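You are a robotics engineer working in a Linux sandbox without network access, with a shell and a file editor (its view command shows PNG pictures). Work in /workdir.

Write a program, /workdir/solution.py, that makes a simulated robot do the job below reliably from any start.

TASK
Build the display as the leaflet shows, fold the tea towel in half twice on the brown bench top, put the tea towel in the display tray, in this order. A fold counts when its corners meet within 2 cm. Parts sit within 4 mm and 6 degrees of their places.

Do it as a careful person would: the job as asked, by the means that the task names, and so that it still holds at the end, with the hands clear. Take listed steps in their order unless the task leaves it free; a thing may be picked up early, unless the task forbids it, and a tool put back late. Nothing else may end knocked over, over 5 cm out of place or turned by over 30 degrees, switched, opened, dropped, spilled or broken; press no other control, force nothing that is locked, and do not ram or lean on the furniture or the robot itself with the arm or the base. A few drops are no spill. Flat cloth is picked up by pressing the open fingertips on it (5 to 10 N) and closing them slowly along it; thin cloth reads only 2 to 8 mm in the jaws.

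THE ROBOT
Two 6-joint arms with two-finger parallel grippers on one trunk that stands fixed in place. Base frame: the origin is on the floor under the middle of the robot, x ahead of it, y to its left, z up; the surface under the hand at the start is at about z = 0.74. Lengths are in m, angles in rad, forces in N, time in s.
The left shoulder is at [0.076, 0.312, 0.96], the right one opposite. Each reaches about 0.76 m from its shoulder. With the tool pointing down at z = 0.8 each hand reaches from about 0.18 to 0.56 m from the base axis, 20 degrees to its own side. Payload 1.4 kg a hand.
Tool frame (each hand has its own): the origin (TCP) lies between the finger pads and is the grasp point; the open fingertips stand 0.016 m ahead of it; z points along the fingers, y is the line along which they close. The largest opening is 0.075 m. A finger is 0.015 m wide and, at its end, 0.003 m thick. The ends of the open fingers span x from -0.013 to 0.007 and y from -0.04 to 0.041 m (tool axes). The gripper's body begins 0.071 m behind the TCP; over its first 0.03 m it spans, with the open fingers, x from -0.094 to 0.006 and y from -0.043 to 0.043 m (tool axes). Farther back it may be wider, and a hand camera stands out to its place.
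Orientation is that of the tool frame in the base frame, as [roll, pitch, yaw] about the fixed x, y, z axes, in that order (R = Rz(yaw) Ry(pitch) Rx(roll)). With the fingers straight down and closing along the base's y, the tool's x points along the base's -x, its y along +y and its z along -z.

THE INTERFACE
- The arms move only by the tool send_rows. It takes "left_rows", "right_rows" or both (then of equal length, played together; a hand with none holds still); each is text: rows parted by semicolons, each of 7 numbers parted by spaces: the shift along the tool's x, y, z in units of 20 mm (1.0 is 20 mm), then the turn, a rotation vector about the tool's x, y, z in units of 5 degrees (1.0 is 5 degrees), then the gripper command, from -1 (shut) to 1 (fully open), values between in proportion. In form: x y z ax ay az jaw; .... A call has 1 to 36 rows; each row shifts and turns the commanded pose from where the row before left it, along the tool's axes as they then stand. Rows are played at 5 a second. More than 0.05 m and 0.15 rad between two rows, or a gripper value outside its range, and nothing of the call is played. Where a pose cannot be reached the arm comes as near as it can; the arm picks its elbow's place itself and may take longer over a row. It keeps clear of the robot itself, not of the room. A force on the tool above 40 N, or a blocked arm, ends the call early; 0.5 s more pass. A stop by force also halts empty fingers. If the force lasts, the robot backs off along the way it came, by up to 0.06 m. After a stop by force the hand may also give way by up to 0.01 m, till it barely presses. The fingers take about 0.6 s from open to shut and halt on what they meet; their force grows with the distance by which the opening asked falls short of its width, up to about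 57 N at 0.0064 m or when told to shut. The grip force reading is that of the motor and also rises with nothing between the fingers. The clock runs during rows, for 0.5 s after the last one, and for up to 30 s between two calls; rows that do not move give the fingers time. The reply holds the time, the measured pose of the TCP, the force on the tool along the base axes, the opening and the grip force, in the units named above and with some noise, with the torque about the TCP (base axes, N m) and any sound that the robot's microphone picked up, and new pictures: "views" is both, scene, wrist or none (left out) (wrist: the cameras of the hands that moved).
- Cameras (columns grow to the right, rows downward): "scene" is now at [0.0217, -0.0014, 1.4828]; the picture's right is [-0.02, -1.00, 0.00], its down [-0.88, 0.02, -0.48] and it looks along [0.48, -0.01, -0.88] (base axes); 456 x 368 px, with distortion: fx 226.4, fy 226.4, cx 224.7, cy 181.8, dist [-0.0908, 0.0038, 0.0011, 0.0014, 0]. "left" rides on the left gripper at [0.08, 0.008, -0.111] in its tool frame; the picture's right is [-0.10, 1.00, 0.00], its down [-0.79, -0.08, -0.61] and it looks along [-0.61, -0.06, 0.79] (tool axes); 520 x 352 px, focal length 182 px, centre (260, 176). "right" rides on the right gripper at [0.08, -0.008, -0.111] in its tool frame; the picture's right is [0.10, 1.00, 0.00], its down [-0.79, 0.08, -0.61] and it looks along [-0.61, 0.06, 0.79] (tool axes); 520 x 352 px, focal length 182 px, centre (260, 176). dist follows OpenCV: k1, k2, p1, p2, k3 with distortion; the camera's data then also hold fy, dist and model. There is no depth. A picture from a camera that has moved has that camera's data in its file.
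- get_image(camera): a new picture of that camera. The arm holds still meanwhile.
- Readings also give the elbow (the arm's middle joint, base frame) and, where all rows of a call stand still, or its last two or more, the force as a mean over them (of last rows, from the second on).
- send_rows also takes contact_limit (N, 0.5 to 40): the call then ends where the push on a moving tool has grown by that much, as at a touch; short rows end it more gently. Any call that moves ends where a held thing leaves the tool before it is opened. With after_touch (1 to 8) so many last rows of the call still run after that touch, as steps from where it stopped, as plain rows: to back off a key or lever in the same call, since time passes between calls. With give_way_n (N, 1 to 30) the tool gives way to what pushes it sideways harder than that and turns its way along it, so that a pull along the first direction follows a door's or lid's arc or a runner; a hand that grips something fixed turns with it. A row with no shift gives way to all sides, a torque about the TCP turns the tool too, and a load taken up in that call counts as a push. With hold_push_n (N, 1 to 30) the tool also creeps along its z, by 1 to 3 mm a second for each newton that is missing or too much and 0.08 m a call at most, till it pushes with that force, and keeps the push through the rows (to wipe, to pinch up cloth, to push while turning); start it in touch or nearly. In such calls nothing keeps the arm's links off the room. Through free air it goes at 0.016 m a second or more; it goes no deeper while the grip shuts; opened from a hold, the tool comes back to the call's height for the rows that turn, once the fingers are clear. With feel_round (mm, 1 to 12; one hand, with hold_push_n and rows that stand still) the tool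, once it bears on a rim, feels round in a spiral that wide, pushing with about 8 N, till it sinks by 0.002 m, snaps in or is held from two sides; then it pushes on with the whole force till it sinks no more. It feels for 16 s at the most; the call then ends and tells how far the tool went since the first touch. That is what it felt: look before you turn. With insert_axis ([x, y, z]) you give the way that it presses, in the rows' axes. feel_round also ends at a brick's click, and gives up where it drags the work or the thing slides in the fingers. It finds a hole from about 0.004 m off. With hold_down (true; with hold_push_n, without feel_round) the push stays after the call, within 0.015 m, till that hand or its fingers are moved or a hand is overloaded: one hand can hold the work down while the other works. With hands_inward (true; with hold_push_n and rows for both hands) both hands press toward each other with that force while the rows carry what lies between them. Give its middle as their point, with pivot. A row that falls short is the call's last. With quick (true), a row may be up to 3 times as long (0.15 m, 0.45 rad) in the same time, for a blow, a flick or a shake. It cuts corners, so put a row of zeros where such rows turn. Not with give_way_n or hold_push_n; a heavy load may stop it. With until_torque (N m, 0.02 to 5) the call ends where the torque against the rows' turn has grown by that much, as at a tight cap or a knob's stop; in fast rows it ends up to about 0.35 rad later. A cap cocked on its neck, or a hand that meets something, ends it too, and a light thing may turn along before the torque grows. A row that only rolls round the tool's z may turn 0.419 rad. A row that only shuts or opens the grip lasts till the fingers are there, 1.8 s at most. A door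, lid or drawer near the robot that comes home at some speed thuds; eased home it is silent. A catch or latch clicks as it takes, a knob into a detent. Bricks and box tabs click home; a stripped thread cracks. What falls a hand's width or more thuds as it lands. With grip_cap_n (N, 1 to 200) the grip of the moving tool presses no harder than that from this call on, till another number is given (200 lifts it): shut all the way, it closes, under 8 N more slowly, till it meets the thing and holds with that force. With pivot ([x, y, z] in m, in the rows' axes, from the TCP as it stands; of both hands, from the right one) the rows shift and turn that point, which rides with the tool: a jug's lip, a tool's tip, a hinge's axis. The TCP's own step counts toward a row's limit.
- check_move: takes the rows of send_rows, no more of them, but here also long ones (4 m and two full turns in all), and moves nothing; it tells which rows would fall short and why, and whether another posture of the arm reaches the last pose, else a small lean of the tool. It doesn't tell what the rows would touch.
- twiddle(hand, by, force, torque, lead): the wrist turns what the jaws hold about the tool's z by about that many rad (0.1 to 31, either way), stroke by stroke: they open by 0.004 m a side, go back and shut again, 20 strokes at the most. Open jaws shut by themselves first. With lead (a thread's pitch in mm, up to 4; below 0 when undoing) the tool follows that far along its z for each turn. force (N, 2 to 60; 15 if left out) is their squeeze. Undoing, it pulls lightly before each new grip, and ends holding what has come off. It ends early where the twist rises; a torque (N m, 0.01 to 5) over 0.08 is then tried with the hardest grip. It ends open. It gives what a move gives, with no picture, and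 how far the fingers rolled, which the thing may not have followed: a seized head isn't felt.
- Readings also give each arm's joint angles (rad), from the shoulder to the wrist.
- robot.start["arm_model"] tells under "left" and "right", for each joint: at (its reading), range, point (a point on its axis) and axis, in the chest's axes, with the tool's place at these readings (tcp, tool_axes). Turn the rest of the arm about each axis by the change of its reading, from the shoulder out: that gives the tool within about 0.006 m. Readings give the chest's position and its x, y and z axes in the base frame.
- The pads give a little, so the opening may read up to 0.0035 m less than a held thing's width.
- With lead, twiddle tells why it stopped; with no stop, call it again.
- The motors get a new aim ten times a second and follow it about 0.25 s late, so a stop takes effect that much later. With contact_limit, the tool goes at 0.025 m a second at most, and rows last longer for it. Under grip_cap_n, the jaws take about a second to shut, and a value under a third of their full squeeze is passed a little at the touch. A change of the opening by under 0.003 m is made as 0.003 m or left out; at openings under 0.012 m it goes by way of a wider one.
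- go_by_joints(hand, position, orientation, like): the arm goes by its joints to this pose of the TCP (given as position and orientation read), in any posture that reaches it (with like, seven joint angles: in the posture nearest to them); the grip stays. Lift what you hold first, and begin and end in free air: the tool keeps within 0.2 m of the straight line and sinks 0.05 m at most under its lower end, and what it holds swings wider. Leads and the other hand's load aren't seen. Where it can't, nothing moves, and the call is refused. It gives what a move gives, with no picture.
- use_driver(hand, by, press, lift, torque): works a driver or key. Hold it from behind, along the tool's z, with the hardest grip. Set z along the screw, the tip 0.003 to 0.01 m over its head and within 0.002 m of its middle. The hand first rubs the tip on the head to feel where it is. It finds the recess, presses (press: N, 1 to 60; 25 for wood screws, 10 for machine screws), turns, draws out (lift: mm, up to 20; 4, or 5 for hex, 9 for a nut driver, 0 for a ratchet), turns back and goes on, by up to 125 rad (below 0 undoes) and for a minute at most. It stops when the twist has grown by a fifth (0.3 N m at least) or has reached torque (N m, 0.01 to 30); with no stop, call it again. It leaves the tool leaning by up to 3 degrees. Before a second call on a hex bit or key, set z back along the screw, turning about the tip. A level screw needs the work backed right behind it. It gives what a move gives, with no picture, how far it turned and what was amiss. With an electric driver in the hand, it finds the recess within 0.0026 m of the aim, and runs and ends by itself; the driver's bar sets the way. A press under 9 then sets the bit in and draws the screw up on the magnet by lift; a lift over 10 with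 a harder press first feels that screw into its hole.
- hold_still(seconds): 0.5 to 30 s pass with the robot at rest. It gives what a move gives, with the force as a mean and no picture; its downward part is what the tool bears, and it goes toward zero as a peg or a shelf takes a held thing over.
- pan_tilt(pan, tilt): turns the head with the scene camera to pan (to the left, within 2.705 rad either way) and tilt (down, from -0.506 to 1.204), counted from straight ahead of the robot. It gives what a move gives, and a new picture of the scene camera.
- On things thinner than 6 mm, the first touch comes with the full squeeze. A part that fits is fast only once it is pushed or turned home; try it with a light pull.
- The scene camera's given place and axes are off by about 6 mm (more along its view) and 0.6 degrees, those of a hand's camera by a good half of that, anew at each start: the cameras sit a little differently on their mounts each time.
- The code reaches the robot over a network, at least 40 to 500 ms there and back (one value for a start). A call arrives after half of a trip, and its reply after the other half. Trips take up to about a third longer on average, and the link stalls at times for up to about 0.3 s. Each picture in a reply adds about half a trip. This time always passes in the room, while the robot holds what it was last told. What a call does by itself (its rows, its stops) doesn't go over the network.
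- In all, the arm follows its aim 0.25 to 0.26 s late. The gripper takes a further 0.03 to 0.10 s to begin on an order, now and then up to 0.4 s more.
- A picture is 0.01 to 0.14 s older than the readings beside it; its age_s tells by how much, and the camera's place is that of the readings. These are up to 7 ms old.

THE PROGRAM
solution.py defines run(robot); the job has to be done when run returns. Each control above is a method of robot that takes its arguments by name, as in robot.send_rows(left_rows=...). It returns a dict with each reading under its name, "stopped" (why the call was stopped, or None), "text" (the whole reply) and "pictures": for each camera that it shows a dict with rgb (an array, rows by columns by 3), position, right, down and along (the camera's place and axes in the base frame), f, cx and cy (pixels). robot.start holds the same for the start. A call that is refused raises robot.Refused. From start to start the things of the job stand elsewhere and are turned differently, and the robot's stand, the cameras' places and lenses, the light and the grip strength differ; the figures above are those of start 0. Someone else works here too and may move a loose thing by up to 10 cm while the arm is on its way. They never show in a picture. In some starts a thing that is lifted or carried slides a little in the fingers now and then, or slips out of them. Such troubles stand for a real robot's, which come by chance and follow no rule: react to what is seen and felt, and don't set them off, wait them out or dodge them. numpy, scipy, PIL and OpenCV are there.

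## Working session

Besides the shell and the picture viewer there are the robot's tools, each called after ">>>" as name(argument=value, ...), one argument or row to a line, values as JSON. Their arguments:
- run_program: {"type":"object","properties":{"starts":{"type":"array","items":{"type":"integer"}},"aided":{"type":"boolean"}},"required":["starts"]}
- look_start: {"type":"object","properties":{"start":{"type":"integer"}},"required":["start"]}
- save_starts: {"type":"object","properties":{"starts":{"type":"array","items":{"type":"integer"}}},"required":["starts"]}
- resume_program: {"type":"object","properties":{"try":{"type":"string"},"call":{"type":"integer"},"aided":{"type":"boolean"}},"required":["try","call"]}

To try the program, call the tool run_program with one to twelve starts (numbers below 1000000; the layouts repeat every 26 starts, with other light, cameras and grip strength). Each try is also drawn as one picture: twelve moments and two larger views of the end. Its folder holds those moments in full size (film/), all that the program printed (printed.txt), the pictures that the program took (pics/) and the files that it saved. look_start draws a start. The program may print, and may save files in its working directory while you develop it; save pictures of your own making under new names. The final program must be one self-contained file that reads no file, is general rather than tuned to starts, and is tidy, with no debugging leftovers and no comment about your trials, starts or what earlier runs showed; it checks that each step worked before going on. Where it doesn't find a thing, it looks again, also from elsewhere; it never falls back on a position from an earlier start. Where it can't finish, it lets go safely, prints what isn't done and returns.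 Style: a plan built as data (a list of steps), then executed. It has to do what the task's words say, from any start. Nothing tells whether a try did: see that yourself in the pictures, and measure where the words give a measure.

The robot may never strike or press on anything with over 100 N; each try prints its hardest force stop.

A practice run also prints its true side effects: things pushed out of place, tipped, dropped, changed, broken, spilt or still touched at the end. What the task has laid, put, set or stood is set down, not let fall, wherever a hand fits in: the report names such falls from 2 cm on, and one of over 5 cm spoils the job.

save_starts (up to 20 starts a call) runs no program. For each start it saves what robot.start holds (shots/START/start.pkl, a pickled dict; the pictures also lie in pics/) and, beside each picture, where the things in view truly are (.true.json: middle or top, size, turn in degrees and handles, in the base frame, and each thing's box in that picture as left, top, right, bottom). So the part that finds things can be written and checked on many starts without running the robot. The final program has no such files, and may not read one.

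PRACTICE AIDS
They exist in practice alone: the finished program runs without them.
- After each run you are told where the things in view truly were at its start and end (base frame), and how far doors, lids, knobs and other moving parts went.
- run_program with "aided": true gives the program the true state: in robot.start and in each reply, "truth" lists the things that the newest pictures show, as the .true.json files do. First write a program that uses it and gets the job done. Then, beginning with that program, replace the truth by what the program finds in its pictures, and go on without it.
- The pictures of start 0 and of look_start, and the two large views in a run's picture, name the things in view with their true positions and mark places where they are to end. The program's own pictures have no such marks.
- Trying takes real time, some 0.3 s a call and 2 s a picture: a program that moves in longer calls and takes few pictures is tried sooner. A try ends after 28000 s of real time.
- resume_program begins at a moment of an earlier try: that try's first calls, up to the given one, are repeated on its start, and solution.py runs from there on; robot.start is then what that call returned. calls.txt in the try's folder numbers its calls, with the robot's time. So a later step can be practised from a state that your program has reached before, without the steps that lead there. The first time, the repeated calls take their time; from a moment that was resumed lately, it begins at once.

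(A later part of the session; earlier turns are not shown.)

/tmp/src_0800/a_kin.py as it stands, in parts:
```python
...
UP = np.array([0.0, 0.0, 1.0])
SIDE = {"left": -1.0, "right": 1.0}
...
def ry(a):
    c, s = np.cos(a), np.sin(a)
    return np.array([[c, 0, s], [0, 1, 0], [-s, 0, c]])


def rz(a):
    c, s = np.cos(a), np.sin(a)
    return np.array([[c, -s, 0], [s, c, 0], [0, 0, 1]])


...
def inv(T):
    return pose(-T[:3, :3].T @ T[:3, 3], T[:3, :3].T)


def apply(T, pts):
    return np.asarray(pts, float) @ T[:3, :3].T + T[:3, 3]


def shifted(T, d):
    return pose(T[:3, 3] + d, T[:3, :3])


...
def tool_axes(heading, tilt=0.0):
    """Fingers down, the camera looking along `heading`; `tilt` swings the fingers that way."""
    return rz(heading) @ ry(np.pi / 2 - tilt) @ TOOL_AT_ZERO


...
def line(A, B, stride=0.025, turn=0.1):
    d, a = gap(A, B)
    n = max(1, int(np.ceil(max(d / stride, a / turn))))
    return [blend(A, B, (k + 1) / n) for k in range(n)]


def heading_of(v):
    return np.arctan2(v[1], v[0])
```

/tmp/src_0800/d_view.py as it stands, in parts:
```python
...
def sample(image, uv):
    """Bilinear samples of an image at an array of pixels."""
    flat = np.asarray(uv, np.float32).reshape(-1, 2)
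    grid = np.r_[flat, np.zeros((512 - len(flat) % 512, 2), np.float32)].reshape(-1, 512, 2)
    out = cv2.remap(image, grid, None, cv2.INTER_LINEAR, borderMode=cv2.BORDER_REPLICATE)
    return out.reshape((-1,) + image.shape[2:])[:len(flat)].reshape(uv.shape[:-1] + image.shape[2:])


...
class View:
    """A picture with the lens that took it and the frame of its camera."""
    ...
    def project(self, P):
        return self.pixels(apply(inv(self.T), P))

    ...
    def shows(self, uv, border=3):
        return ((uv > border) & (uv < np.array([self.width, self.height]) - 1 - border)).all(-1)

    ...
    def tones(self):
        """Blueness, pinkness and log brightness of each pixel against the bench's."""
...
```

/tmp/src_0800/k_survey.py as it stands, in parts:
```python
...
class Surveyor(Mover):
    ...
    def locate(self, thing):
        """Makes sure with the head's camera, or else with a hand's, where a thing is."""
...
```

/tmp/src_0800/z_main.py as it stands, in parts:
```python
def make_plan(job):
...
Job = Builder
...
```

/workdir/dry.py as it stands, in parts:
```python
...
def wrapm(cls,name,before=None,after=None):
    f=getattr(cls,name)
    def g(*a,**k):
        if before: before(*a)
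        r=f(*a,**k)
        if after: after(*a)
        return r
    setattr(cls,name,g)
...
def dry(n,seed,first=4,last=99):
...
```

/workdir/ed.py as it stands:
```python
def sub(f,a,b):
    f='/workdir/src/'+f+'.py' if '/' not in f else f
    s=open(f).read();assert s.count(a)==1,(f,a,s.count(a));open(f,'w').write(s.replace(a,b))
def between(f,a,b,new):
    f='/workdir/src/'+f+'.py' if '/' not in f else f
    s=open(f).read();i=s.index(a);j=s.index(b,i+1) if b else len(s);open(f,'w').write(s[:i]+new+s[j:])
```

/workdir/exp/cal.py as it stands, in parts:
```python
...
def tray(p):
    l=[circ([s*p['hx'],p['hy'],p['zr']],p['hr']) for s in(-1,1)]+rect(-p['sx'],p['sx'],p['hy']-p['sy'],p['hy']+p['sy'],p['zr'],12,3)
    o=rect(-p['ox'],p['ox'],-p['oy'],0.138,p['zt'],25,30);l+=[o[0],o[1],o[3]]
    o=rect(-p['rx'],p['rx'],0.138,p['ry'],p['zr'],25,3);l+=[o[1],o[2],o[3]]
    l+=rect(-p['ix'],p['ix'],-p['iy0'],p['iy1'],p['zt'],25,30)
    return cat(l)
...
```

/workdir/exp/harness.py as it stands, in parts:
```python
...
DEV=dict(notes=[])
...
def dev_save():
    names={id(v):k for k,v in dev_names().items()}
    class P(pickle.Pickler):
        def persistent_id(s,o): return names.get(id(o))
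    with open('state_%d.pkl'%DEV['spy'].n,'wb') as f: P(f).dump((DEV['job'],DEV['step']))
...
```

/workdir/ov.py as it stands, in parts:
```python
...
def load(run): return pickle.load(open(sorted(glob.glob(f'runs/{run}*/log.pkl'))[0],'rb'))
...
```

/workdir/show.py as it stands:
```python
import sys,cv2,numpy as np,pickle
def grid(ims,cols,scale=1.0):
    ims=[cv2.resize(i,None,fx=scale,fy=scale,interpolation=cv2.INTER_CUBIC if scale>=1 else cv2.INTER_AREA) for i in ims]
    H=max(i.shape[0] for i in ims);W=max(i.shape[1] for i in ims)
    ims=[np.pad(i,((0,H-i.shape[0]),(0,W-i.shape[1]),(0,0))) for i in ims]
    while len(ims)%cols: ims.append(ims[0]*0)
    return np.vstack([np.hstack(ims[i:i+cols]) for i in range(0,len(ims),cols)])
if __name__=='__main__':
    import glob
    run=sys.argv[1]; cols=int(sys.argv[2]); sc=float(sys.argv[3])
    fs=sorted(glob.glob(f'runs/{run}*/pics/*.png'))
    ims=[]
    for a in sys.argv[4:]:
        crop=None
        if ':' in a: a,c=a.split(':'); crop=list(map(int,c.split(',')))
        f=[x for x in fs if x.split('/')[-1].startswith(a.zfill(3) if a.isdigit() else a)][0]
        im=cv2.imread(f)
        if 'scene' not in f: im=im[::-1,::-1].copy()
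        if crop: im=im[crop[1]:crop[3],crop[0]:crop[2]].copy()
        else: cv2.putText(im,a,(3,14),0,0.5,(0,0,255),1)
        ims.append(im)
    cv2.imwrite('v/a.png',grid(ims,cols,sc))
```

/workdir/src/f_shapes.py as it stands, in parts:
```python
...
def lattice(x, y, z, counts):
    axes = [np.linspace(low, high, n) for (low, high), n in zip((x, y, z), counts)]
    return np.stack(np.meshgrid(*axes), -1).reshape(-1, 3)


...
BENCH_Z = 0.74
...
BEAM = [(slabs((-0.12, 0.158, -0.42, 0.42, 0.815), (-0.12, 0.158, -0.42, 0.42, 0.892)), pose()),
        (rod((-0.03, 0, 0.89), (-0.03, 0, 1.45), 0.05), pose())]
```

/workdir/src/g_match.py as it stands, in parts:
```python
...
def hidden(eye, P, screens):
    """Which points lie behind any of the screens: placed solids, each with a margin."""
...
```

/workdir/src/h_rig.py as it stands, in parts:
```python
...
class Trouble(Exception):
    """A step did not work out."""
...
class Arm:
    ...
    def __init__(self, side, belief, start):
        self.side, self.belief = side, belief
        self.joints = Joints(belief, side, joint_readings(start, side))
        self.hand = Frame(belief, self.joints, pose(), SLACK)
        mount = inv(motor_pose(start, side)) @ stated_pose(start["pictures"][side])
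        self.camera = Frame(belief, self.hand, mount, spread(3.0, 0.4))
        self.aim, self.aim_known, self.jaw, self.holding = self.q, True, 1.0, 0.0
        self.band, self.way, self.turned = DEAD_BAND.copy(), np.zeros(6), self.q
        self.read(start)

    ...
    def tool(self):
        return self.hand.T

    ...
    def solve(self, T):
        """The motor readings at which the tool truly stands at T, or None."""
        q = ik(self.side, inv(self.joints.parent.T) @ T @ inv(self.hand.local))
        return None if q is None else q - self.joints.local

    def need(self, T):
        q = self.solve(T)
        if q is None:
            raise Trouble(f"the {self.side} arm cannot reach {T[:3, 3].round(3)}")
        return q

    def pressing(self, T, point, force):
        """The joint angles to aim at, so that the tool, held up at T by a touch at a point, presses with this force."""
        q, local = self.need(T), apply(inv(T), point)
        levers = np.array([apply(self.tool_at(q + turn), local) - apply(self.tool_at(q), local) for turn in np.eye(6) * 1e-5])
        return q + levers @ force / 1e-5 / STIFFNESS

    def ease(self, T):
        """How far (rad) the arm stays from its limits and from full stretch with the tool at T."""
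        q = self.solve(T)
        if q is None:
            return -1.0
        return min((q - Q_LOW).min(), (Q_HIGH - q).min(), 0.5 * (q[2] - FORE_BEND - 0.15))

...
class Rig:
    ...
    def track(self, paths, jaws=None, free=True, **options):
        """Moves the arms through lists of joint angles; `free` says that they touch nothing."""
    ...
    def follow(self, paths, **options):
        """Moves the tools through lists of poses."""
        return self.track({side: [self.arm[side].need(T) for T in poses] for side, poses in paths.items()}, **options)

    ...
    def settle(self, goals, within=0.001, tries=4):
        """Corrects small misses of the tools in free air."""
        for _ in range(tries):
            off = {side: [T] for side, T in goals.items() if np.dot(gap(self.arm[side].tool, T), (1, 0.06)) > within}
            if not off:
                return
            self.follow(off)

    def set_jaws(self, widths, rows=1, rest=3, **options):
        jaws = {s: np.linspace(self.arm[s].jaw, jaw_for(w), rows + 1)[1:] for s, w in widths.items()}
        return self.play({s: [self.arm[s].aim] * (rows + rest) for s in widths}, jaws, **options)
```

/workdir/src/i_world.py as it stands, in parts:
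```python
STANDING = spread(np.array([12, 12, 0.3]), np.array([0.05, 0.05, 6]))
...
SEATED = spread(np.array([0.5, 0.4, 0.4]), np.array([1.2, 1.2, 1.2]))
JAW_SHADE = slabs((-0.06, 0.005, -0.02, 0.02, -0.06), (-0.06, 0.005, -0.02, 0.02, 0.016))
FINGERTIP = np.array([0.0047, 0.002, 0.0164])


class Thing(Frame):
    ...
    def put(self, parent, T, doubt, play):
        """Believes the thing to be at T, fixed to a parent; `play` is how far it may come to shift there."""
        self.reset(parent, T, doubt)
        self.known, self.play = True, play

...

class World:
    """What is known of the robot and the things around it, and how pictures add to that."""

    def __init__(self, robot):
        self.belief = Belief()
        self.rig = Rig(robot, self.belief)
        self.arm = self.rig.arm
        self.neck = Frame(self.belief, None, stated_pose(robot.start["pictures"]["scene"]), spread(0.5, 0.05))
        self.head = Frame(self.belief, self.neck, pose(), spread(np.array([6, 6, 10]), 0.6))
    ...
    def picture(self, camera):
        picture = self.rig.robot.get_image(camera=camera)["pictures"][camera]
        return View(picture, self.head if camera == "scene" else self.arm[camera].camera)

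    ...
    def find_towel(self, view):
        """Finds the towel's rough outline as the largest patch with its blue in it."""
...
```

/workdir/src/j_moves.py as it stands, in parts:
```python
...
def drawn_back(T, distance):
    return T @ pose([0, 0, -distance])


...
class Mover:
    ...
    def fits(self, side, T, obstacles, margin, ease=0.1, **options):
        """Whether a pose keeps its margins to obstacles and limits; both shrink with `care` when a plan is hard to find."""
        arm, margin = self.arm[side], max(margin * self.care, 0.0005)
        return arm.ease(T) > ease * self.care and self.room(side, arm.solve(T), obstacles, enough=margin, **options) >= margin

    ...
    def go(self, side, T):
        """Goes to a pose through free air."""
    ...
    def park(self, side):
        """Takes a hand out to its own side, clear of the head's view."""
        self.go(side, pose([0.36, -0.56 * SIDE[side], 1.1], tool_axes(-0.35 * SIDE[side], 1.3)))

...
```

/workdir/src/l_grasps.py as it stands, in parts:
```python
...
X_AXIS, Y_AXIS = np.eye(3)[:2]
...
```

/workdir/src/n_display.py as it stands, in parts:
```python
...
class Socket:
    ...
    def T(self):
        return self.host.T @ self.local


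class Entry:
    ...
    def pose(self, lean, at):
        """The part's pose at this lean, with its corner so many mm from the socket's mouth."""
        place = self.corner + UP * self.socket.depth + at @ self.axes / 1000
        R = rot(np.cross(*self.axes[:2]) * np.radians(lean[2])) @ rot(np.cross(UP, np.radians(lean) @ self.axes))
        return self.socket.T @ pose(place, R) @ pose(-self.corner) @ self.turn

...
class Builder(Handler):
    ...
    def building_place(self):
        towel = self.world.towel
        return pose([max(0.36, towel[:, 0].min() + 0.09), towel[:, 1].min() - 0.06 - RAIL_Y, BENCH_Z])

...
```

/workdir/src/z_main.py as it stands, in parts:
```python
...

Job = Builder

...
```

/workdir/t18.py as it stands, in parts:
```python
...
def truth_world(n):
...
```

```bash
cd /workdir && cat t18.py | head -40; cat > t29.py <<'E'
from lib import *
from t18 import truth_world
for n in range(26):
    t=json.load(open(f'shots/{n}/pics/000_scene.true.json'));t=t if isinstance(t,list) else t['things']
    C=np.array([x for x in t if 'towel' in x['name']][0]['own_corners']);c=C.mean(0);yaw=heading_of(C[1]-C[0])
    w,job=truth_world(n);out=[]
    for h,s in SIDE.items():
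        best=[]
        for d in (0.12,0.16,0.2):
            best.append(max(w.arm[h].ease(pose(np.r_[c[:2],0.758]+rz(yaw)@[0,-s*d,0],tool_axes(yaw+s*np.pi/2,t))) for t in (-0.3,0,0.3,0.6)))
        out+=best
    print(n,c[:2].round(2),'yaw %.0f near %.2f'%(np.degrees(yaw),C[:,0].min()),np.round(out,2),'block',w.block.T[:2,3].round(2),'%.0f'%np.degrees(heading_of(w.block.T[:3,0])),'leaflet',w.leaflet.T[:2,3].round(2) if w.leaflet.known else '')
E
python3 t29.py
```

```text
from lib import *
class R: pass
def truth_world(n):
    r=R();r.start=pickle.load(open(f'shots/{n}/start.pkl','rb'));w=World(r);job=Job(w)
    tr={t['name']:t for t in json.load(open(f'shots/{n}/pics/000_scene.true.json'))['things'] if 'centre' in t}
    P=lambda k:pose([*tr[k]['centre'][:2],BENCH_Z],rz(np.radians(tr[k]['yaw'])))
    for th,k in ((w.tray,'display tray'),(w.block,'post block'),(w.sign,'dark green sign'),(w.label,'cream label block'),(w.leaflet,'display leaflet')):
        if k in tr: th.put(None,P(k),STANDING,STANDING)
    for th,x in zip([w.hoop,*w.posts],BLOCK_PLACES): th.put(w.block,w.block.T@pose([x,0,0.004]),SEATED,SEATED)
    w.towel=np.array(tr['tea towel']['corners'])[:,:2]
    for s in SIDE: w.arm[s].joints.q=ik(s,pose([0.36,-0.56*SIDE[s],1.1],tool_axes(-0.35*SIDE[s],1.3)))
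    return w,job
def desc(g): return '%.1f/w%.0f/t%.0f'%(g.cost,g.width*1000,np.degrees(np.arccos(-g.T[2,2])))
if __name__=='__main__':
  for n in map(int,sys.argv[1:]):
    w,job=truth_world(n);w.tray.put(None,job.building_place(),STANDING,STANDING);s='%d '%n
    for name,f,*a in make_plan(job):
        if not name.startswith('fit'): continue
        part,sock=a;t0=time.time();way=job.way_on(part,job.holds(part,part.T),sock)
        s+='| %s '%part.name[:3]+('NONE' if way is None else desc(way[1])+(' '+desc(way[2][2]) if way[2][0]==job.hand_over else ' '+way[2][0].__name__[:3]))+' %.0fs'%(time.time()-t0)
        part.put(sock.host,sock.T,SEATED,SEATED)
    print(s,flush=True)
0 [0.44 0.11] yaw -1 near 0.28 [0.66 0.68 0.68 0.61 0.66 0.7 ] block [0.55 0.46] -104 leaflet 
1 [0.54 0.03] yaw -1 near 0.37 [0.39 0.39 0.39 0.38 0.41 0.43] block [0.5  0.39] -83 leaflet 
2 [ 0.44 -0.09] yaw -1 near 0.28 [0.61 0.66 0.69 0.71 0.69 0.67] block [0.46 0.27] -98 leaflet 
3 [0.37 0.  ] yaw -3 near 0.20 [0.84 0.82 0.8  0.85 0.87 0.87] block [0.6  0.38] -87 leaflet [0.69 0.  ]
4 [ 0.47 -0.02] yaw -7 near 0.29 [0.53 0.54 0.53 0.71 0.73 0.7 ] block [0.51 0.4 ] -91 leaflet 
5 [ 0.44 -0.04] yaw -1 near 0.28 [0.67 0.69 0.71 0.73 0.71 0.68] block [0.57 0.29] -123 leaflet 
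6 [ 0.41 -0.1 ] yaw -3 near 0.24 [0.66 0.7  0.73 0.76 0.78 0.77] block [0.47 0.3 ] -71 leaflet 
7 [0.44 0.06] yaw -1 near 0.28 [0.68 0.68 0.68 0.67 0.7  0.73] block [0.46 0.41] -102 leaflet 
8 [0.42 0.04] yaw -0 near 0.26 [0.77 0.75 0.73 0.74 0.77 0.75] block [0.52 0.41] -54 leaflet 
9 [0.34 0.06] yaw -1 near 0.18 [0.85 0.88 0.87 0.85 0.86 0.86] block [0.45 0.46] -60 leaflet 
10 [0.41 0.07] yaw -3 near 0.24 [0.72 0.73 0.71 0.76 0.81 0.84] block [0.52 0.46] -52 leaflet 
11 [0.44 0.04] yaw -12 near 0.24 [0.58 0.57 0.56 0.78 0.83 0.87] block [0.53 0.46] -115 leaflet 
12 [ 0.39 -0.04] yaw -1 near 0.23 [0.79 0.82 0.79 0.81 0.78 0.79] block [0.48 0.3 ] -114 leaflet 
13 [0.39 0.01] yaw -1 near 0.23 [0.83 0.8  0.77 0.84 0.82 0.81] block [0.53 0.37] -104 leaflet 
14 [ 0.44 -0.04] yaw -1 near 0.28 [0.67 0.69 0.71 0.73 0.71 0.68] block [0.52 0.31] -90 leaflet 
15 [0.39 0.11] yaw -1 near 0.23 [0.79 0.77 0.74 0.74 0.79 0.82] block [0.55 0.47] -64 leaflet 
16 [0.38 0.04] yaw 2 near 0.21 [0.85 0.83 0.84 0.81 0.83 0.8 ] block [0.5  0.41] -106 leaflet 
17 [0.44 0.06] yaw -1 near 0.28 [0.68 0.68 0.68 0.67 0.7  0.73] block [0.58 0.43] -105 leaflet 
18 [ 0.44 -0.09] yaw -1 near 0.28 [0.61 0.66 0.69 0.71 0.69 0.67] block [0.54 0.24] -84 leaflet 
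19 [0.49 0.11] yaw 4 near 0.32 [0.59 0.6  0.59 0.38 0.43 0.47] block [0.56 0.52] -80 leaflet 
20 [0.46 0.09] yaw -1 near 0.30 [0.64 0.63 0.61 0.58 0.63 0.66] block [0.48 0.47] -59 leaflet 
21 [ 0.38 -0.05] yaw -6 near 0.19 [0.77 0.79 0.77 0.88 0.84 0.89] block [0.46 0.29] -78 leaflet 
22 [ 0.39 -0.04] yaw -1 near 0.23 [0.79 0.82 0.79 0.81 0.78 0.79] block [0.49 0.33] -57 leaflet 
23 [ 0.44 -0.09] yaw -1 near 0.28 [0.61 0.66 0.69 0.71 0.69 0.67] block [0.62 0.26] -97 leaflet 
24 [0.41 0.03] yaw -3 near 0.24 [0.72 0.72 0.73 0.78 0.81 0.81] block [0.52 0.44] -71 leaflet 
25 [0.49 0.07] yaw 2 near 0.33 [0.59 0.57 0.58 0.46 0.5  0.52] block [0.59 0.46] -83 leaflet 
```

```bash
cd /workdir && cp -r src /tmp/src_0915 && cat ed.py && grep -n "towel" src/*.py | cut -c1-170
```

```text
def sub(f,a,b):
    f='/workdir/src/'+f+'.py' if '/' not in f else f
    s=open(f).read();assert s.count(a)==1,(f,a,s.count(a));open(f,'w').write(s.replace(a,b))
def between(f,a,b,new):
    f='/workdir/src/'+f+'.py' if '/' not in f else f
    s=open(f).read();i=s.index(a);j=s.index(b,i+1) if b else len(s);open(f,'w').write(s[:i]+new+s[j:])
src/i_world.py:64:        self.towel, self.rail_votes = None, 0.0
src/i_world.py:196:    def find_towel(self, view):
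src/i_world.py:197:        """Finds the towel's rough outline as the largest patch with its blue in it."""
src/i_world.py:205:        self.towel = cv2.convexHull(P[labels == 1 + votes.argmax()][:, :2].astype(np.float32))[:, 0].astype(float)
src/k_survey.py:38:        if world.towel is None and not world.find_towel(view):
src/k_survey.py:40:        middle = np.r_[(world.towel.min(0) + world.towel.max(0)) / 2, BENCH_Z]
src/k_survey.py:51:        return [thing.name for thing in self.world.things[1:] if not thing.known] + ["towel"] * (self.world.towel is None)
src/n_display.py:71:        """Poses that slide the tray to a goal, swerving to the right round the towel."""
src/n_display.py:72:        tray, towel = self.world.tray, self.world.towel
src/n_display.py:75:        edge = towel[:, 1].min() - 0.02
src/n_display.py:110:        towel = self.world.towel
src/n_display.py:111:        return pose([max(0.36, towel[:, 0].min() + 0.09), towel[:, 1].min() - 0.06 - RAIL_Y, BENCH_Z])
src/n_display.py:146:        near = self.world.towel[:, 0].min() + 0.02 + 0.3 * np.ptp(part.shape.corners, axis=0).max()
```

```bash
cd /workdir && python3 - <<'E'
from ed import *
sub('i_world','class World:','''class Outline:
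    """The towel as it lies: a rectangle on the bench, and the points at which its sides were last seen."""

    def __init__(self, T, size):
        self.T, self.size, self.seen = T, np.array(size, float), []

    @property
    def middle(self):
        return self.T[:3, 3]

    @property
    def corners(self):
        return apply(self.T, lattice((-0.5, 0.5), (-0.5, 0.5), (0, 0), (2, 2, 1)) * np.r_[self.size, 0])

    def fit(self, seen):
        """Moves the sides onto points that were seen on them; a side without any follows the opposite one."""
        side = np.concatenate([np.full(len(points), k) for k, points in enumerate(seen)])
        P, n = apply(inv(self.T), np.vstack(seen)), FACING[side]
        A, b = np.c_[np.eye(4)[side], np.cross(P, n)[:, 2]], (P * n).sum(1) - np.tile(self.size / 2, 2)[side]
        habit = np.array([[1, 0, 1, 0, 0], [0, 1, 0, 1, 0]])
        prior, weights = habit.T @ habit * 0.3 + np.eye(5) * 1e-4, np.ones(len(b))
        for width in (0.01, 0.005, 0.003, 0.003):
            d = np.linalg.solve(A.T @ (A * weights[:, None]) + prior, A.T @ (b * weights))
            weights = 1 / (1 + ((A @ d - b) / width) ** 2)
        self.T = self.T @ pose(R=rz(-d[4])) @ pose([*(d[:2] - d[2:4]) / 2, 0])
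        self.size, self.seen = self.size + d[:2] + d[2:4], seen


class World:''')
sub('i_world','FINGERTIP = np.array([0.0047, 0.002, 0.0164])\n','FINGERTIP = np.array([0.0047, 0.002, 0.0164])\nFACING = np.array([[1.0, 0, 0], [0, 1, 0], [-1, 0, 0], [0, -1, 0]])\n')
between('i_world','        self.towel = cv2.convexHull',None,'''        middle, size, turn = cv2.minAreaRect(P[labels == 1 + votes.argmax()][:, :2].astype(np.float32))
        quarters = round(turn / 90)
        self.towel = Outline(pose([*middle, BENCH_Z], rz(np.radians(turn - 90 * quarters))), size[::1 - 2 * (quarters % 2)])
        self.trace_towel(view)
        return True

    def trace_towel(self, view, reach=0.03):
        """Refines the towel's outline from its edges in a picture. Returns how many points were seen on each side."""
        towel, steps, seen = self.towel, np.arange(-reach, reach, 0.001), []
        screens, half = self.screens(view), np.r_[towel.size / 2, 0]
        for out, along in zip(FACING, np.roll(FACING, 1, 0)):
            places = np.arange(0.01 - abs(half @ along), abs(half @ along) - 0.005, 0.006)
            P = apply(towel.T, out * (half + steps[:, None]) + along * places[:, None, None] + UP * 0.002)
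            uv = view.project(P)
            shown = view.shows(uv)
            shown[shown] = ~hidden(view.T[:3, 3], P[shown], screens)
            cloth = np.clip((sample(view.tones(), uv)[..., 0] - 0.3) / 0.15, -1, 1) * shown
            ends = np.clip(np.cumsum(cloth, 1).argmax(1), 8, len(steps) - 10)
            seen.append(np.array([(line[k] + line[k + 1]) / 2 for line, tone, k in zip(P, cloth, ends)
                                  if tone[k - 8:k].mean() > 0.6 and tone[k + 2:k + 9].mean() < -0.6]).reshape(-1, 3))
        counts = np.array([len(points) for points in seen])
        if counts.sum() > 10:
            towel.fit(seen)
        return counts
''')
sub('k_survey','        middle = np.r_[(world.towel.min(0) + world.towel.max(0)) / 2, BENCH_Z]\n','        middle = world.towel.middle\n')
sub('n_display','tray, towel = self.world.tray, self.world.towel\n','tray, towel = self.world.tray, self.world.towel.corners\n')
sub('n_display','        towel = self.world.towel\n','        towel = self.world.towel.corners\n')
sub('n_display','self.world.towel[:, 0].min()','self.world.towel.corners[:, 0].min()')
sub('/workdir/t18.py',"    w.towel=np.array(tr['tea towel']['corners'])[:,:2]\n","    C=np.array(tr['tea towel']['own_corners']);w.towel=Outline(pose([*C.mean(0)[:2],BENCH_Z],rz(heading_of(C[1]-C[0]))),(0.317,0.461))\n")
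sub('z_main','Job = Builder','Job = Folder')
E
cat > src/o_towel.py <<'E'


TIPS = np.array([0, 0, 0.017])
PAR = dict(opening=0.05, force=7.0, lean=0.6, sweep=0.06, rows=12, spread=0.14, off=0.0)


def pinch_pose(along, facing, tilt):
    """A tool pose in a crease's frame, whose y runs along the crease: the fingertips on it, closing across it."""
    lowest = 0.001 + 0.005 * abs(np.sin(tilt))
    return pose([0, along, lowest], tool_axes(facing * np.pi / 2, tilt)) @ pose(-TIPS)


def lay_path(start, goal, length, sweep):
    """Poses of a pinched crease that lift the cloth hanging from it and lay it down behind it at a goal."""
    top = goal @ pose([-length - sweep, 0, length + 0.02])
    stops = [(start, 0.008), (shifted(start, UP * 0.03), 0.014), (shifted(start, UP * (length + 0.02)), 0.02), (top, 0.012),
             (goal @ pose([0.025 - length, 0, length - 0.015]), 0.012), (goal @ pose([0, 0, 0.016], ry(PAR["lean"])), 0)]
    return [line(A, B, stride, 0.08) for (A, stride), (B, _) in zip(stops, stops[1:])]


class Folder(Builder):
    """Folds the towel by lifting it along its middle and laying it down to one side."""

    def view_towel(self):
        for side in SIDE:
            self.park(side)
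        if not self.world.find_towel(self.world.picture("scene")):
            raise Trouble("the towel is not to be seen")

    def crease(self, turn, off=0.0):
        return self.world.towel.T @ pose(R=rz(turn)) @ pose([off, 0, 0])

    def rate_pinch(self, side, G, creases):
        """How well a hand can follow poses of a crease that it pinches this way; below zero if it cannot."""
        arm, poses = self.arm[side], [S @ G for S in creases]
        poses += [drawn_back(poses[-1], 0.05), shifted(poses[0], UP * 0.06)]
        ease = min(arm.ease(T) for T in poses)
        if ease < 0.08 * self.care:
            return -1
        obstacles = [s for thing in self.world.things for s in thing.solids] + BEAM
        return min(ease, 0.3) if all(self.fits(side, T, obstacles, 0.02, 0, width=PAR["opening"]) for T in poses) else -1

    def plan_lay(self, turns, off, goals, length, holds, sweep):
        """The crease's turn on the towel, its goal and each hand's pinch that suit the arms best."""
        best = (0, None)
        for turn in turns:
            for cost, goal in goals:
                creases = [S for leg in lay_path(self.crease(turn, off), goal, length, sweep) for S in leg[::-4][::-1]]
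                creases = [self.crease(turn, off)] + creases
                for hands in holds(self.crease(turn, off)):
                    rated = {side: max(((self.rate_pinch(side, G, creases), extra, G) for extra, G in some),
                                       key=lambda entry: entry[0] - entry[1] if entry[0] > 0 else -9)
                             for side, some in hands.items()}
                    if min(entry[0] for entry in rated.values()) > 0:
                        worth = 2 + min(ease - extra for ease, extra, _ in rated.values()) - cost
                        if worth > best[0]:
                            best = worth, (turn, goal, {side: entry[2] for side, entry in rated.items()})
        if best[1] is None:
            raise Trouble("no way to lay the towel down")
        return best[1]

    def pinch(self, pinches, turn, off):
        """Presses the open fingertips on the towel astride a crease and shuts them. Returns the crease's pose."""
        world, poses = self.world, {}
        self.rig.set_jaws({side: PAR["opening"] for side in pinches})
        for side, G in pinches.items():
            self.go(side, shifted(self.crease(turn, off) @ G, UP * 0.05))
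        for side, G in pinches.items():
            world.trace_towel(world.picture(side))
            poses[side] = self.crease(turn, off) @ G
        above = {side: shifted(T, UP * 0.008) for side, T in poses.items()}
        self.rig.follow({side: line(self.arm[side].tool, T, 0.012) for side, T in above.items()})
        self.rig.settle(above, 0.0012, 3)
        self.rig.track({side: [self.arm[side].need(shifted(T, UP * 0.004))]
                        + [self.arm[side].pressing(T, apply(T, TIPS), -UP * PAR["force"] * k / 3) for k in range(4)]
                        for side, T in poses.items()}, free=False)
        self.rig.set_jaws({side: 0.0 for side in pinches}, PAR["rows"])
        return poses

    def lay(self, pinches, turn, off, goal, length, sweep):
        start = self.crease(turn, off)
        poses = self.pinch(pinches, turn, off)
        grips = {side: inv(start) @ T for side, T in poses.items()}
        for leg in lay_path(start, goal, length, sweep):
            self.rig.follow({side: [S @ G for S in leg] for side, G in grips.items()}, free=False)
            self.note()
        self.rig.set_jaws({side: 0.024 for side in pinches}, 3)
        self.rig.follow({side: line(self.arm[side].tool, drawn_back(self.arm[side].tool, 0.05), 0.01) for side in pinches})

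    def note(self):
        pass

    def first_fold(self):
        self.view_towel()
        towel = self.world.towel
        depth, near = towel.size[0] / 2, max(0.26, towel.corners[:, 0].min())
        goals = [(0.5 * dx, pose([near + dx + depth * (turn == 0), towel.middle[1], BENCH_Z], rz(turn)))
                 for turn in (0, np.pi) for dx in (0, 0.04, 0.08)]

        def holds(crease):
            way = np.sign(crease[1, 1])
            return [{side: [(0.3 * abs(tilt) + 3 * more, pinch_pose(-s * way * (PAR["spread"] + more), facing * s * way, tilt))
                            for facing, more in ((1, 0), (1, 0.04)) for tilt in (0, 0.25, 0.5)] for side, s in SIDE.items()}]

        length = depth - PAR["opening"] / 2
        turn, goal, pinches = self.plan_lay((0, np.pi), 0.0, goals, length, holds, PAR["sweep"])
        self.lay(pinches, turn, 0.0, goal, length, PAR["sweep"])

    def second_fold(self):
        self.view_towel()
        towel = self.world.towel
        half = towel.size[1] / 2
        goals = [(abs(dy), shifted(towel.T, Y_AXIS * dy) @ pose(R=rz(turn)) @ pose([half / 2, 0, 0]))
                 for turn in (np.pi / 2, -np.pi / 2) for dy in (-0.1, -0.05, 0, 0.05, 0.1)]

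        def holds(crease):
            some = [(0.3 * abs(tilt), pinch_pose(0, -np.sign(crease[0, 1]) * -1, tilt)) for tilt in (0, 0.25, 0.5, 0.75)]
            return [{side: some} for side in SIDE]

        length = half - PAR["opening"] / 2
        turn, goal, pinches = self.plan_lay((np.pi / 2, -np.pi / 2), 0.0, goals, length, holds, PAR["sweep"])
        self.lay(pinches, turn, 0.0, goal, length, PAR["sweep"])
E
cat > t30.py <<'E'
from dry import *
import dry as D
World.find_towel=lambda w,v:True
World.trace_towel=lambda w,v:None
def lay(job,p,turn,off,goal,length,sweep):
    D.F.notes.append('turn %.1f goal %s %.0f '%(turn,goal[:2,3].round(2),np.degrees(heading_of(goal[:3,0])))+' '.join('%s:%.2f/%.2f'%(h[0],G[1,3],np.arccos(-G[2,2])) for h,G in p.items()))
    t=job.world.towel;k=int(abs(np.sin(turn))>.5);t.size[k]/=2;t.T=goal@pose([-t.size[k]/2,0,0],rz(-turn))
wrapm(Job,'lay',after=lay)
def plan(job):
    w=job.world;P=job.building_place();w.tray.put(None,shifted(P,[0,-float(sys.argv[1]),0]),STANDING,STANDING)
    for name,f,*a in make_plan(job):
        if name.startswith('fit'): a[0].put(a[1].host,a[1].T,SEATED,SEATED)
    if not w.leaflet.known: w.leaflet.put(None,pose(w.towel.middle+[.32,0,0],rz(np.pi/2)),STANDING,STANDING)
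    return [('a',job.first_fold),('b',job.second_fold)]
D.make_plan=plan
for n in map(int,sys.argv[2:]): dry(n,0,0)
E
export OMP_NUM_THREADS=1; (python3 t30.py 0.1 0 1 2 3 9 11 &  python3 t30.py 0.0 0 1 2 3 19 21; wait) | cut -c1-220
```

```text
0 | FAIL Trouble('no way to lay the towel down')plan_lay < first_fold < dry 0s
0 | FAIL Trouble('no way to lay the towel down')plan_lay < first_fold < dry 0s
1 | FAIL Trouble('no way to lay the towel down')plan_lay < first_fold < dry 0s
1 | FAIL Trouble('no way to lay the towel down')plan_lay < first_fold < dry 0s
2 | FAIL Trouble('no way to lay the towel down')plan_lay < first_fold < dry 0s
2 | FAIL Trouble('no way to lay the towel down')plan_lay < first_fold < dry 0s
3 | FAIL Trouble('no way to lay the towel down')plan_lay < first_fold < dry 0s
3 | FAIL Trouble('no way to lay the towel down')plan_lay < first_fold < dry 1s
19 | FAIL Trouble('no way to lay the towel down')plan_lay < first_fold < dry 0s
21 | FAIL Trouble('no way to lay the towel down')plan_lay < first_fold < dry 0s
9 | turn 3.1 goal [0.34 0.06] 180 l:-0.14/0.25 r:0.15/0.50 | turn 1.6 goal [0.42 0.27] 90 l:0.01/0.50 2s
11 | turn 3.1 goal [0.34 0.04] 180 l:-0.14/0.25 r:0.19/0.50 | turn 1.6 goal [0.42 0.26] 90 l:0.01/0.50 1s
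```

```bash
cd /workdir && cat > t31.py <<'E'
from lib import *
from t18 import truth_world
w,job=truth_world(3);t=w.towel
for turn in (0,np.pi):
  goal=pose([0.28+0.158*(turn==0),0,BENCH_Z],rz(turn));start=job.crease(turn)
  S=[start]+[leg[-1] for leg in lay_path(start,goal,0.133,0.06)]
  way=np.sign(start[1,1])
  for facing in (1,-1):
    for tilt in (-.5,-.25,0,.25,.5):
      G=pinch_pose(-way*0.14,facing*way,tilt);a=w.arm['right']
      print(turn>0,facing,tilt,np.round([a.ease(s@G) for s in S],2),None if a.solve(S[-1]@G) is None else a.solve(S[-1]@G).round(1),a.solve(S[3]@G).round(1))
E
python3 t31.py
```

```text
False 1 -0.5 [ 0.44  0.36  0.    0.15  0.21 -1.  ] None [ 1.   0.5  1.7  1.4  1.8 -0.5]
False 1 -0.25 [ 0.63  0.62  0.22  0.33  0.41 -1.  ] None [ 0.9  0.3  1.9  1.2  1.7 -0.6]
False 1 0 [ 0.74  0.73  0.41  0.5   0.59 -1.  ] None [ 0.8  0.1  2.   1.   1.6 -0.7]
False 1 0.25 [ 0.83  0.82  0.57  0.63  0.73 -1.  ] None [ 0.7 -0.1  2.2  0.9  1.4 -0.9]
False 1 0.5 [ 0.86  0.88  0.71  0.72  0.85 -0.14] [ 0.2  1.4  0.6  1.7  1.  -1.3] [ 0.5 -0.3  2.3  0.8  1.1 -1. ]
False -1 -0.5 [0.28 0.28 0.28 0.28 0.35 0.07] [0.1 1.3 1.  1.5 1.  1.6] [ 0.2 -0.3  2.5  0.8  1.1  1.8]
False -1 -0.25 [ 0.17  0.17  0.17  0.11  0.22 -0.08] [0.2 1.3 0.8 1.6 1.2 1.7] [ 0.4 -0.3  2.4  0.9  1.3  2. ]
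False -1 0 [ 0.05  0.05  0.05 -0.07  0.08 -1.  ] None [ 0.6 -0.2  2.3  1.1  1.6  2.1]
False -1 0.25 [-0.09 -0.09 -0.09 -0.25 -0.07 -1.  ] None [ 0.7 -0.   2.1  1.2  1.8  2.3]
False -1 0.5 [-0.24 -0.24 -0.24 -0.42 -0.24 -1.  ] None [0.8 0.2 1.9 1.4 1.9 2.5]Traceback (most recent call last):
  File "/workdir/t31.py", line 11, in <module>
    print(turn>0,facing,tilt,np.round([a.ease(s@G) for s in S],2),None if a.solve(S[-1]@G) is None else a.solve(S[-1]@G).round(1),a.solve(S[3]@G).round(1))
                                                                                                                                  ^^^^^^^^^^^^^^^^^^^^^
AttributeError: 'NoneType' object has no attribute 'round'
```

```bash
cd /workdir && python3 - <<'E'
from ed import *
between('o_towel','    top = goal @','    return [line(A','''    lean = ry(PAR["lean"])
    stops = [(start, 0.008), (shifted(start, UP * 0.03), 0.014), (start @ pose(UP * (length + 0.02), lean), 0.02),
             (goal @ pose([-length - sweep, 0, length + 0.02], lean), 0.012),
             (goal @ pose([0.025 - length, 0, length - 0.015], lean), 0.012), (goal @ pose([0, 0, 0.016], lean), 0)]
''')
E
export OMP_NUM_THREADS=1; (python3 t30.py 0.1 0 1 2 3 9 11 &  python3 t30.py 0.0 0 1 2 3 19 21; wait) | cut -c1-220
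```

```text
0 | turn 3.1 goal [0.36 0.11] 180 l:-0.14/0.00 r:0.14/0.00 | turn 1.6 goal [0.44 0.27] 90 l:0.00/0.00 2s
0 | turn 3.1 goal [0.36 0.11] 180 l:-0.14/0.00 r:0.14/0.00 | turn 1.6 goal [0.44 0.27] 90 l:0.00/0.00 2s
1 | FAIL Trouble('no way to lay the towel down')plan_lay < first_fold < dry 1s
2 | turn 3.1 goal [ 0.36 -0.09] 180 l:-0.14/0.00 r:0.14/0.00 | turn -1.6 goal [ 0.44 -0.16] -90 r:-0.00/0.25 1s
1 | turn 3.1 goal [0.38 0.03] 180 l:-0.14/0.25 r:0.14/0.25 | turn 1.6 goal [0.45 0.19] 90 l:0.00/0.25 2s
3 | turn 3.1 goal [0.34 0.  ] 180 l:-0.14/0.00 r:0.14/0.00 | turn 1.6 goal [0.42 0.17] 90 l:0.00/0.25 1s
19 | FAIL Trouble('no way to lay the towel down')plan_lay < first_fold < dry 0s
2 | turn 3.1 goal [ 0.36 -0.09] 180 l:-0.14/0.00 r:0.14/0.00 | turn -1.6 goal [ 0.44 -0.21] -90 r:-0.00/0.25 2s
21 | turn 3.1 goal [ 0.34 -0.05] 180 l:-0.14/0.00 r:0.14/0.00 | turn 1.6 goal [0.42 0.11] 90 l:0.00/0.25 1s
3 | turn 3.1 goal [0.34 0.  ] 180 l:-0.14/0.00 r:0.14/0.00 | turn 1.6 goal [0.42 0.17] 90 l:0.00/0.25 2s
9 | turn 3.1 goal [0.34 0.06] 180 l:-0.14/0.00 r:0.14/0.00 | turn 1.6 goal [0.42 0.17] 90 l:0.00/0.25 2s
11 | turn 3.1 goal [0.34 0.04] 180 l:-0.14/0.00 r:0.14/0.00 | turn 1.6 goal [0.42 0.16] 90 l:0.00/0.25 1s
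```

```bash
cd /workdir && cat > t32.py <<'E'
from lib import *
from t18 import truth_world
ims=[]
for n in (0,1,2,3,9,11,19,21):
    w,job=truth_world(n);st=pickle.load(open(f'shots/{n}/start.pkl','rb'));v=View(st['pictures']['scene'],w.head)
    xs,ys=np.arange(0.9,0.05,-0.004),np.arange(0.9,-0.9,-0.004)
    P=np.stack(np.meshgrid(xs,ys,[BENCH_Z],indexing='ij'),-1)[:,:,0];uv=v.project(P)
    im=(sample(v.rgb,uv)*v.shows(uv)[...,None]).astype(np.uint8)[:,:,::-1].copy()
    c=w.towel.middle
    for d in (-.7,-.6,.6,.7): 
        k=int((0.9-c[1]-d)/0.004);im[::3,min(max(k,0),im.shape[1]-1)]=(0,255,0)
    cv2.putText(im,str(n),(5,15),0,.5,(0,0,255));ims.append(im)
cv2.imwrite('v/a.png',grid(ims,2,1))
E
python3 t32.py
```

```text
(no output)
```

View /workdir/v/a.png

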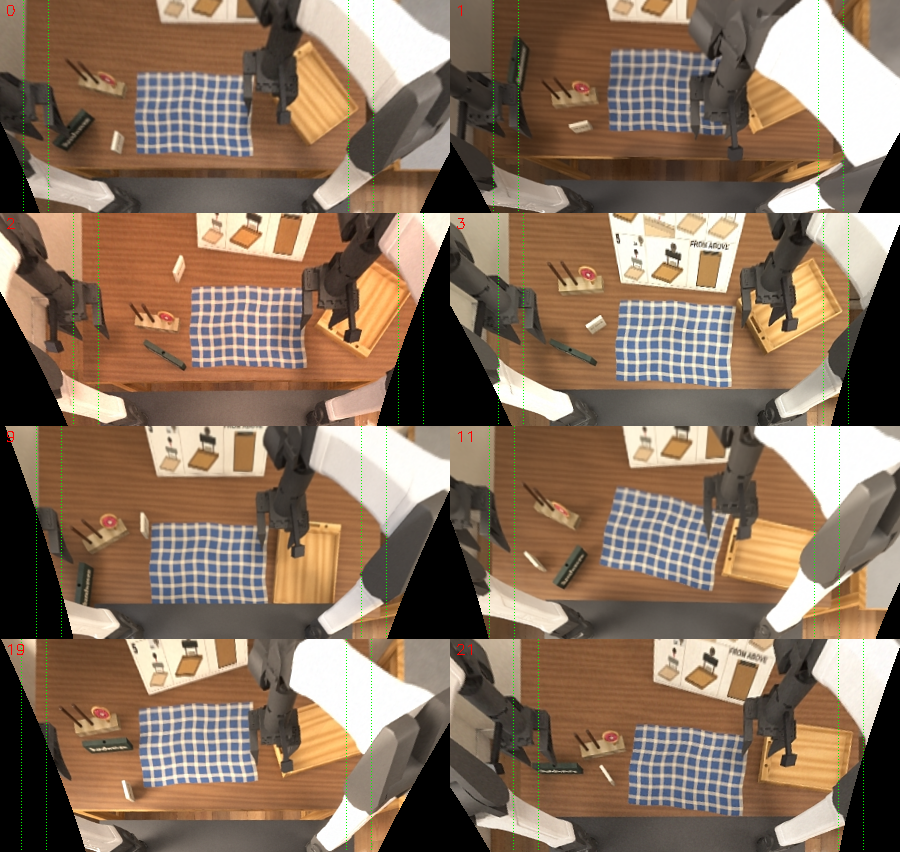

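```bash
cd /workdir && python3 - <<'E'
from ed import *
sub('o_towel','''        self.rig.set_jaws({side: 0.0 for side in pinches}, PAR["rows"])
        return poses
''','''        self.note("down")
        self.rig.set_jaws({side: 0.0 for side in pinches}, PAR["rows"])
        self.note("shut")
        if min(self.arm[side].width for side in pinches) < 0.001:
            self.rig.set_jaws({side: PAR["opening"] for side in pinches}, 6)
            self.rig.follow({side: line(self.arm[side].tool, shifted(T, UP * 0.06), 0.012) for side, T in poses.items()})
            raise Trouble("the fingers have not caught the towel")
        return poses
''')
sub('o_towel','''        for leg in lay_path(start, goal, length, sweep):
            self.rig.follow({side: [S @ G for S in leg] for side, G in grips.items()}, free=False)
            self.note()
''','''        for k, leg in enumerate(lay_path(start, goal, length, sweep)):
            self.rig.follow({side: [S @ G for S in leg] for side, G in grips.items()}, free=False)
            self.note(k)
''')
sub('o_towel','''for side in pinches})

    def note(self):''','''for side in pinches})
        self.note("off")

    def note(self, tag):''')
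sub('o_towel','''[(abs(dy), shifted(towel.T, Y_AXIS * dy) @ pose(R=rz(turn)) @ pose([half / 2, 0, 0]))
                 for turn in (np.pi / 2, -np.pi / 2) for dy in (-0.1, -0.05, 0, 0.05, 0.1)]''','''[(abs(dy) + 0.1 * turn, shifted(towel.T, Y_AXIS * dy) @ pose(R=rz(turn)) @ pose([half / 2, 0, 0]))
                 for turn in (np.pi / 2, -np.pi / 2) for dy in (-0.1, -0.05, 0, 0.05, 0.1)]''')
open('src/o_towel.py','a').write('''
    def stow_towel(self):
        self.view_towel()
        towel, tray = self.world.towel, self.world.tray
        self.locate(tray)
        off = towel.size[1] / 2 - PAR["opening"] / 2 - PAR["off"]
        goals = [(0, tray.T @ pose([0, -0.125, 0.005], rz(-np.pi / 2)))]

        def holds(crease):
            return [{"right": [(0.3 * abs(tilt), pinch_pose(0, np.sign(crease[0, 1]), tilt)) for tilt in (0, 0.25, 0.5, 0.75)]}]

        length = towel.size[1] - PAR["opening"] - PAR["off"]
        turn, goal, pinches = self.plan_lay((-np.pi / 2,), off, goals, length, holds, 0.02)
        self.lay(pinches, turn, off, goal, length, 0.02)
''')
E
cat > exp/cloth1.py <<'E'
def towel_truth():
    t=[t for t in DEV['spy'].truth if t['name']=='tea towel']
    return (np.array(t[0]['own_corners']),t[0]) if t else (None,None)
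def report(job,tag):
    job.view_towel();C,t=towel_truth();o=job.world.towel
    d=lambda a,b:'(%d,%d)'%tuple((C[a]-C[b])[:2]*1000)
    print(' ',DEV['spy'].n,tag,'0-1',d(0,1),'3-2',d(3,2),*(['0-3',d(0,3),'1-2',d(1,2)] if tag!='F1' else []),'top %d'%(t['top_z']*1000-740),'size',(o.size*1000).round().astype(int))
def note(job,tag):
    hands=[h for h,a in job.arm.items() if a.tool[2,3]<1.05 and abs(a.tool[1,3])<0.5]
    if tag in ('shut',2): print('   ',DEV['spy'].n,tag,*['%s %.1f z%.1f'%(h[0],job.arm[h].width*1000,job.arm[h].tool[2,3]*1000-757) for h in hands],end='')
    if tag in ('down','shut',2,4,'off'):
        for h in hands[-1:]: job.world.picture(h)
    if tag in (2,3): job.world.picture('scene')
Job.note=note
def experiment(job):
    n=int(re.findall(r'start(\d+)',os.getcwd())[0]);k=n//26%4
    for name,f,*a in make_plan(job)[:5]: f(*a)
    base=dict(opening=(0.05,0.07,0.035,0.05)[k],force=(7,7,7,10)[k]);print(base)
    for tag,f in (('F1',job.first_fold),('F2',job.second_fold),('T',job.stow_towel)):
        dev_save()
        for more in ({},dict(force=11),dict(force=11,opening=0.07)):
            PAR.update(base);PAR.update(more)
            try: f();break
            except Trouble as e:
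                print(' ',e)
                if 'caught' not in str(e): return
        else: return
        report(job,tag)
    dev_save()
E
cat >> t30.py <<'E'
E
sed -i "s/return \[('a',job.first_fold),('b',job.second_fold)\]/return [('a',job.first_fold),('b',job.second_fold),('c',job.stow_towel)]/; s/^    for name,f,\*a in make_plan(job):/    for name,f,*a in make_plan(job)[:int(os.environ.get('D',99))]:/; s/^import dry as D/import dry as D,os/" t30.py
export OMP_NUM_THREADS=1; (D=4 python3 t30.py 0 0 2 3 5 6 &  D=4 python3 t30.py 0.0 12 13 14 21 22; wait) | cut -c1-260
```

```text
12 | FAIL Trouble('the fingers have not caught the towel')pinch < lay < g < first_fold < dry 1s
0 | FAIL Trouble('the fingers have not caught the towel')pinch < lay < g < first_fold < dry 1s
13 | FAIL Trouble('the fingers have not caught the towel')pinch < lay < g < first_fold < dry 1s
2 | FAIL Trouble('the fingers have not caught the towel')pinch < lay < g < first_fold < dry 1s
14 | FAIL Trouble('the fingers have not caught the towel')pinch < lay < g < first_fold < dry 1s
3 | FAIL Trouble('the fingers have not caught the towel')pinch < lay < g < first_fold < dry 1s
21 | FAIL Trouble('the fingers have not caught the towel')pinch < lay < g < first_fold < dry 1s
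5 | FAIL Trouble('the fingers have not caught the towel')pinch < lay < g < first_fold < dry 1s
22 | FAIL Trouble('the fingers have not caught the towel')pinch < lay < g < first_fold < dry 1s
6 | FAIL Trouble('the fingers have not caught the towel')pinch < lay < g < first_fold < dry 1s
```

```bash
cd /workdir && sed -i "s/^wrapm(Job,'lay',after=lay)/wrapm(Job,'lay',lambda j,*a:D.F.grip.update(left=.002,right=.002),lay)/" t30.py
export OMP_NUM_THREADS=1; (D=4 python3 t30.py 0 0 2 3 5 6 &  D=4 python3 t30.py 0.0 12 13 14 21 22; wait) | cut -c1-260
```

```text
12 | turn 3.1 goal [ 0.34 -0.04] 180 l:-0.14/0.00 r:0.14/0.00 | turn -1.6 goal [ 0.42 -0.16] -90 r:-0.00/0.25 | FAIL Trouble('no way to lay the towel down')plan_lay < stow_towel < dry 2s
0 | turn 3.1 goal [0.36 0.11] 180 l:-0.14/0.00 r:0.14/0.00 | turn -1.6 goal [ 0.44 -0.01] -90 l:-0.01/0.75 | FAIL Trouble('no way to lay the towel down')plan_lay < stow_towel < dry 2s
13 | turn 3.1 goal [0.34 0.01] 180 l:-0.14/0.00 r:0.14/0.00 | turn -1.6 goal [ 0.42 -0.16] -90 r:-0.00/0.25 | FAIL Trouble('no way to lay the towel down')plan_lay < stow_towel < dry 2s
2 | turn 3.1 goal [ 0.36 -0.09] 180 l:-0.14/0.00 r:0.14/0.00 | turn -1.6 goal [ 0.44 -0.21] -90 r:-0.00/0.25 | FAIL Trouble('no way to lay the towel down')plan_lay < stow_towel < dry 2s
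14 | turn 3.1 goal [ 0.36 -0.04] 180 l:-0.14/0.00 r:0.14/0.00 | turn -1.6 goal [ 0.44 -0.16] -90 r:-0.00/0.25 | FAIL Trouble('no way to lay the towel down')plan_lay < stow_towel < dry 2s
3 | turn 3.1 goal [0.34 0.  ] 180 l:-0.14/0.00 r:0.14/0.00 | turn -1.6 goal [ 0.42 -0.16] -90 r:-0.00/0.25 | FAIL Trouble('no way to lay the towel down')plan_lay < stow_towel < dry 2s
21 | turn 3.1 goal [ 0.34 -0.05] 180 l:-0.14/0.00 r:0.14/0.00 | turn -1.6 goal [ 0.42 -0.17] -90 r:-0.00/0.25 | FAIL Trouble('no way to lay the towel down')plan_lay < stow_towel < dry 2s
5 | turn 3.1 goal [ 0.36 -0.04] 180 l:-0.14/0.00 r:0.14/0.00 | turn -1.6 goal [ 0.44 -0.16] -90 r:-0.00/0.25 | FAIL Trouble('no way to lay the towel down')plan_lay < stow_towel < dry 2s
22 | turn 3.1 goal [ 0.34 -0.04] 180 l:-0.14/0.00 r:0.14/0.00 | turn -1.6 goal [ 0.42 -0.21] -90 r:-0.00/0.00 | FAIL Trouble('no way to lay the towel down')plan_lay < stow_towel < dry 2s
6 | turn 3.1 goal [ 0.34 -0.1 ] 180 l:-0.14/0.00 r:0.14/0.00 | turn -1.6 goal [ 0.42 -0.22] -90 r:-0.00/0.00 | FAIL Trouble('no way to lay the towel down')plan_lay < stow_towel < dry 2s
```

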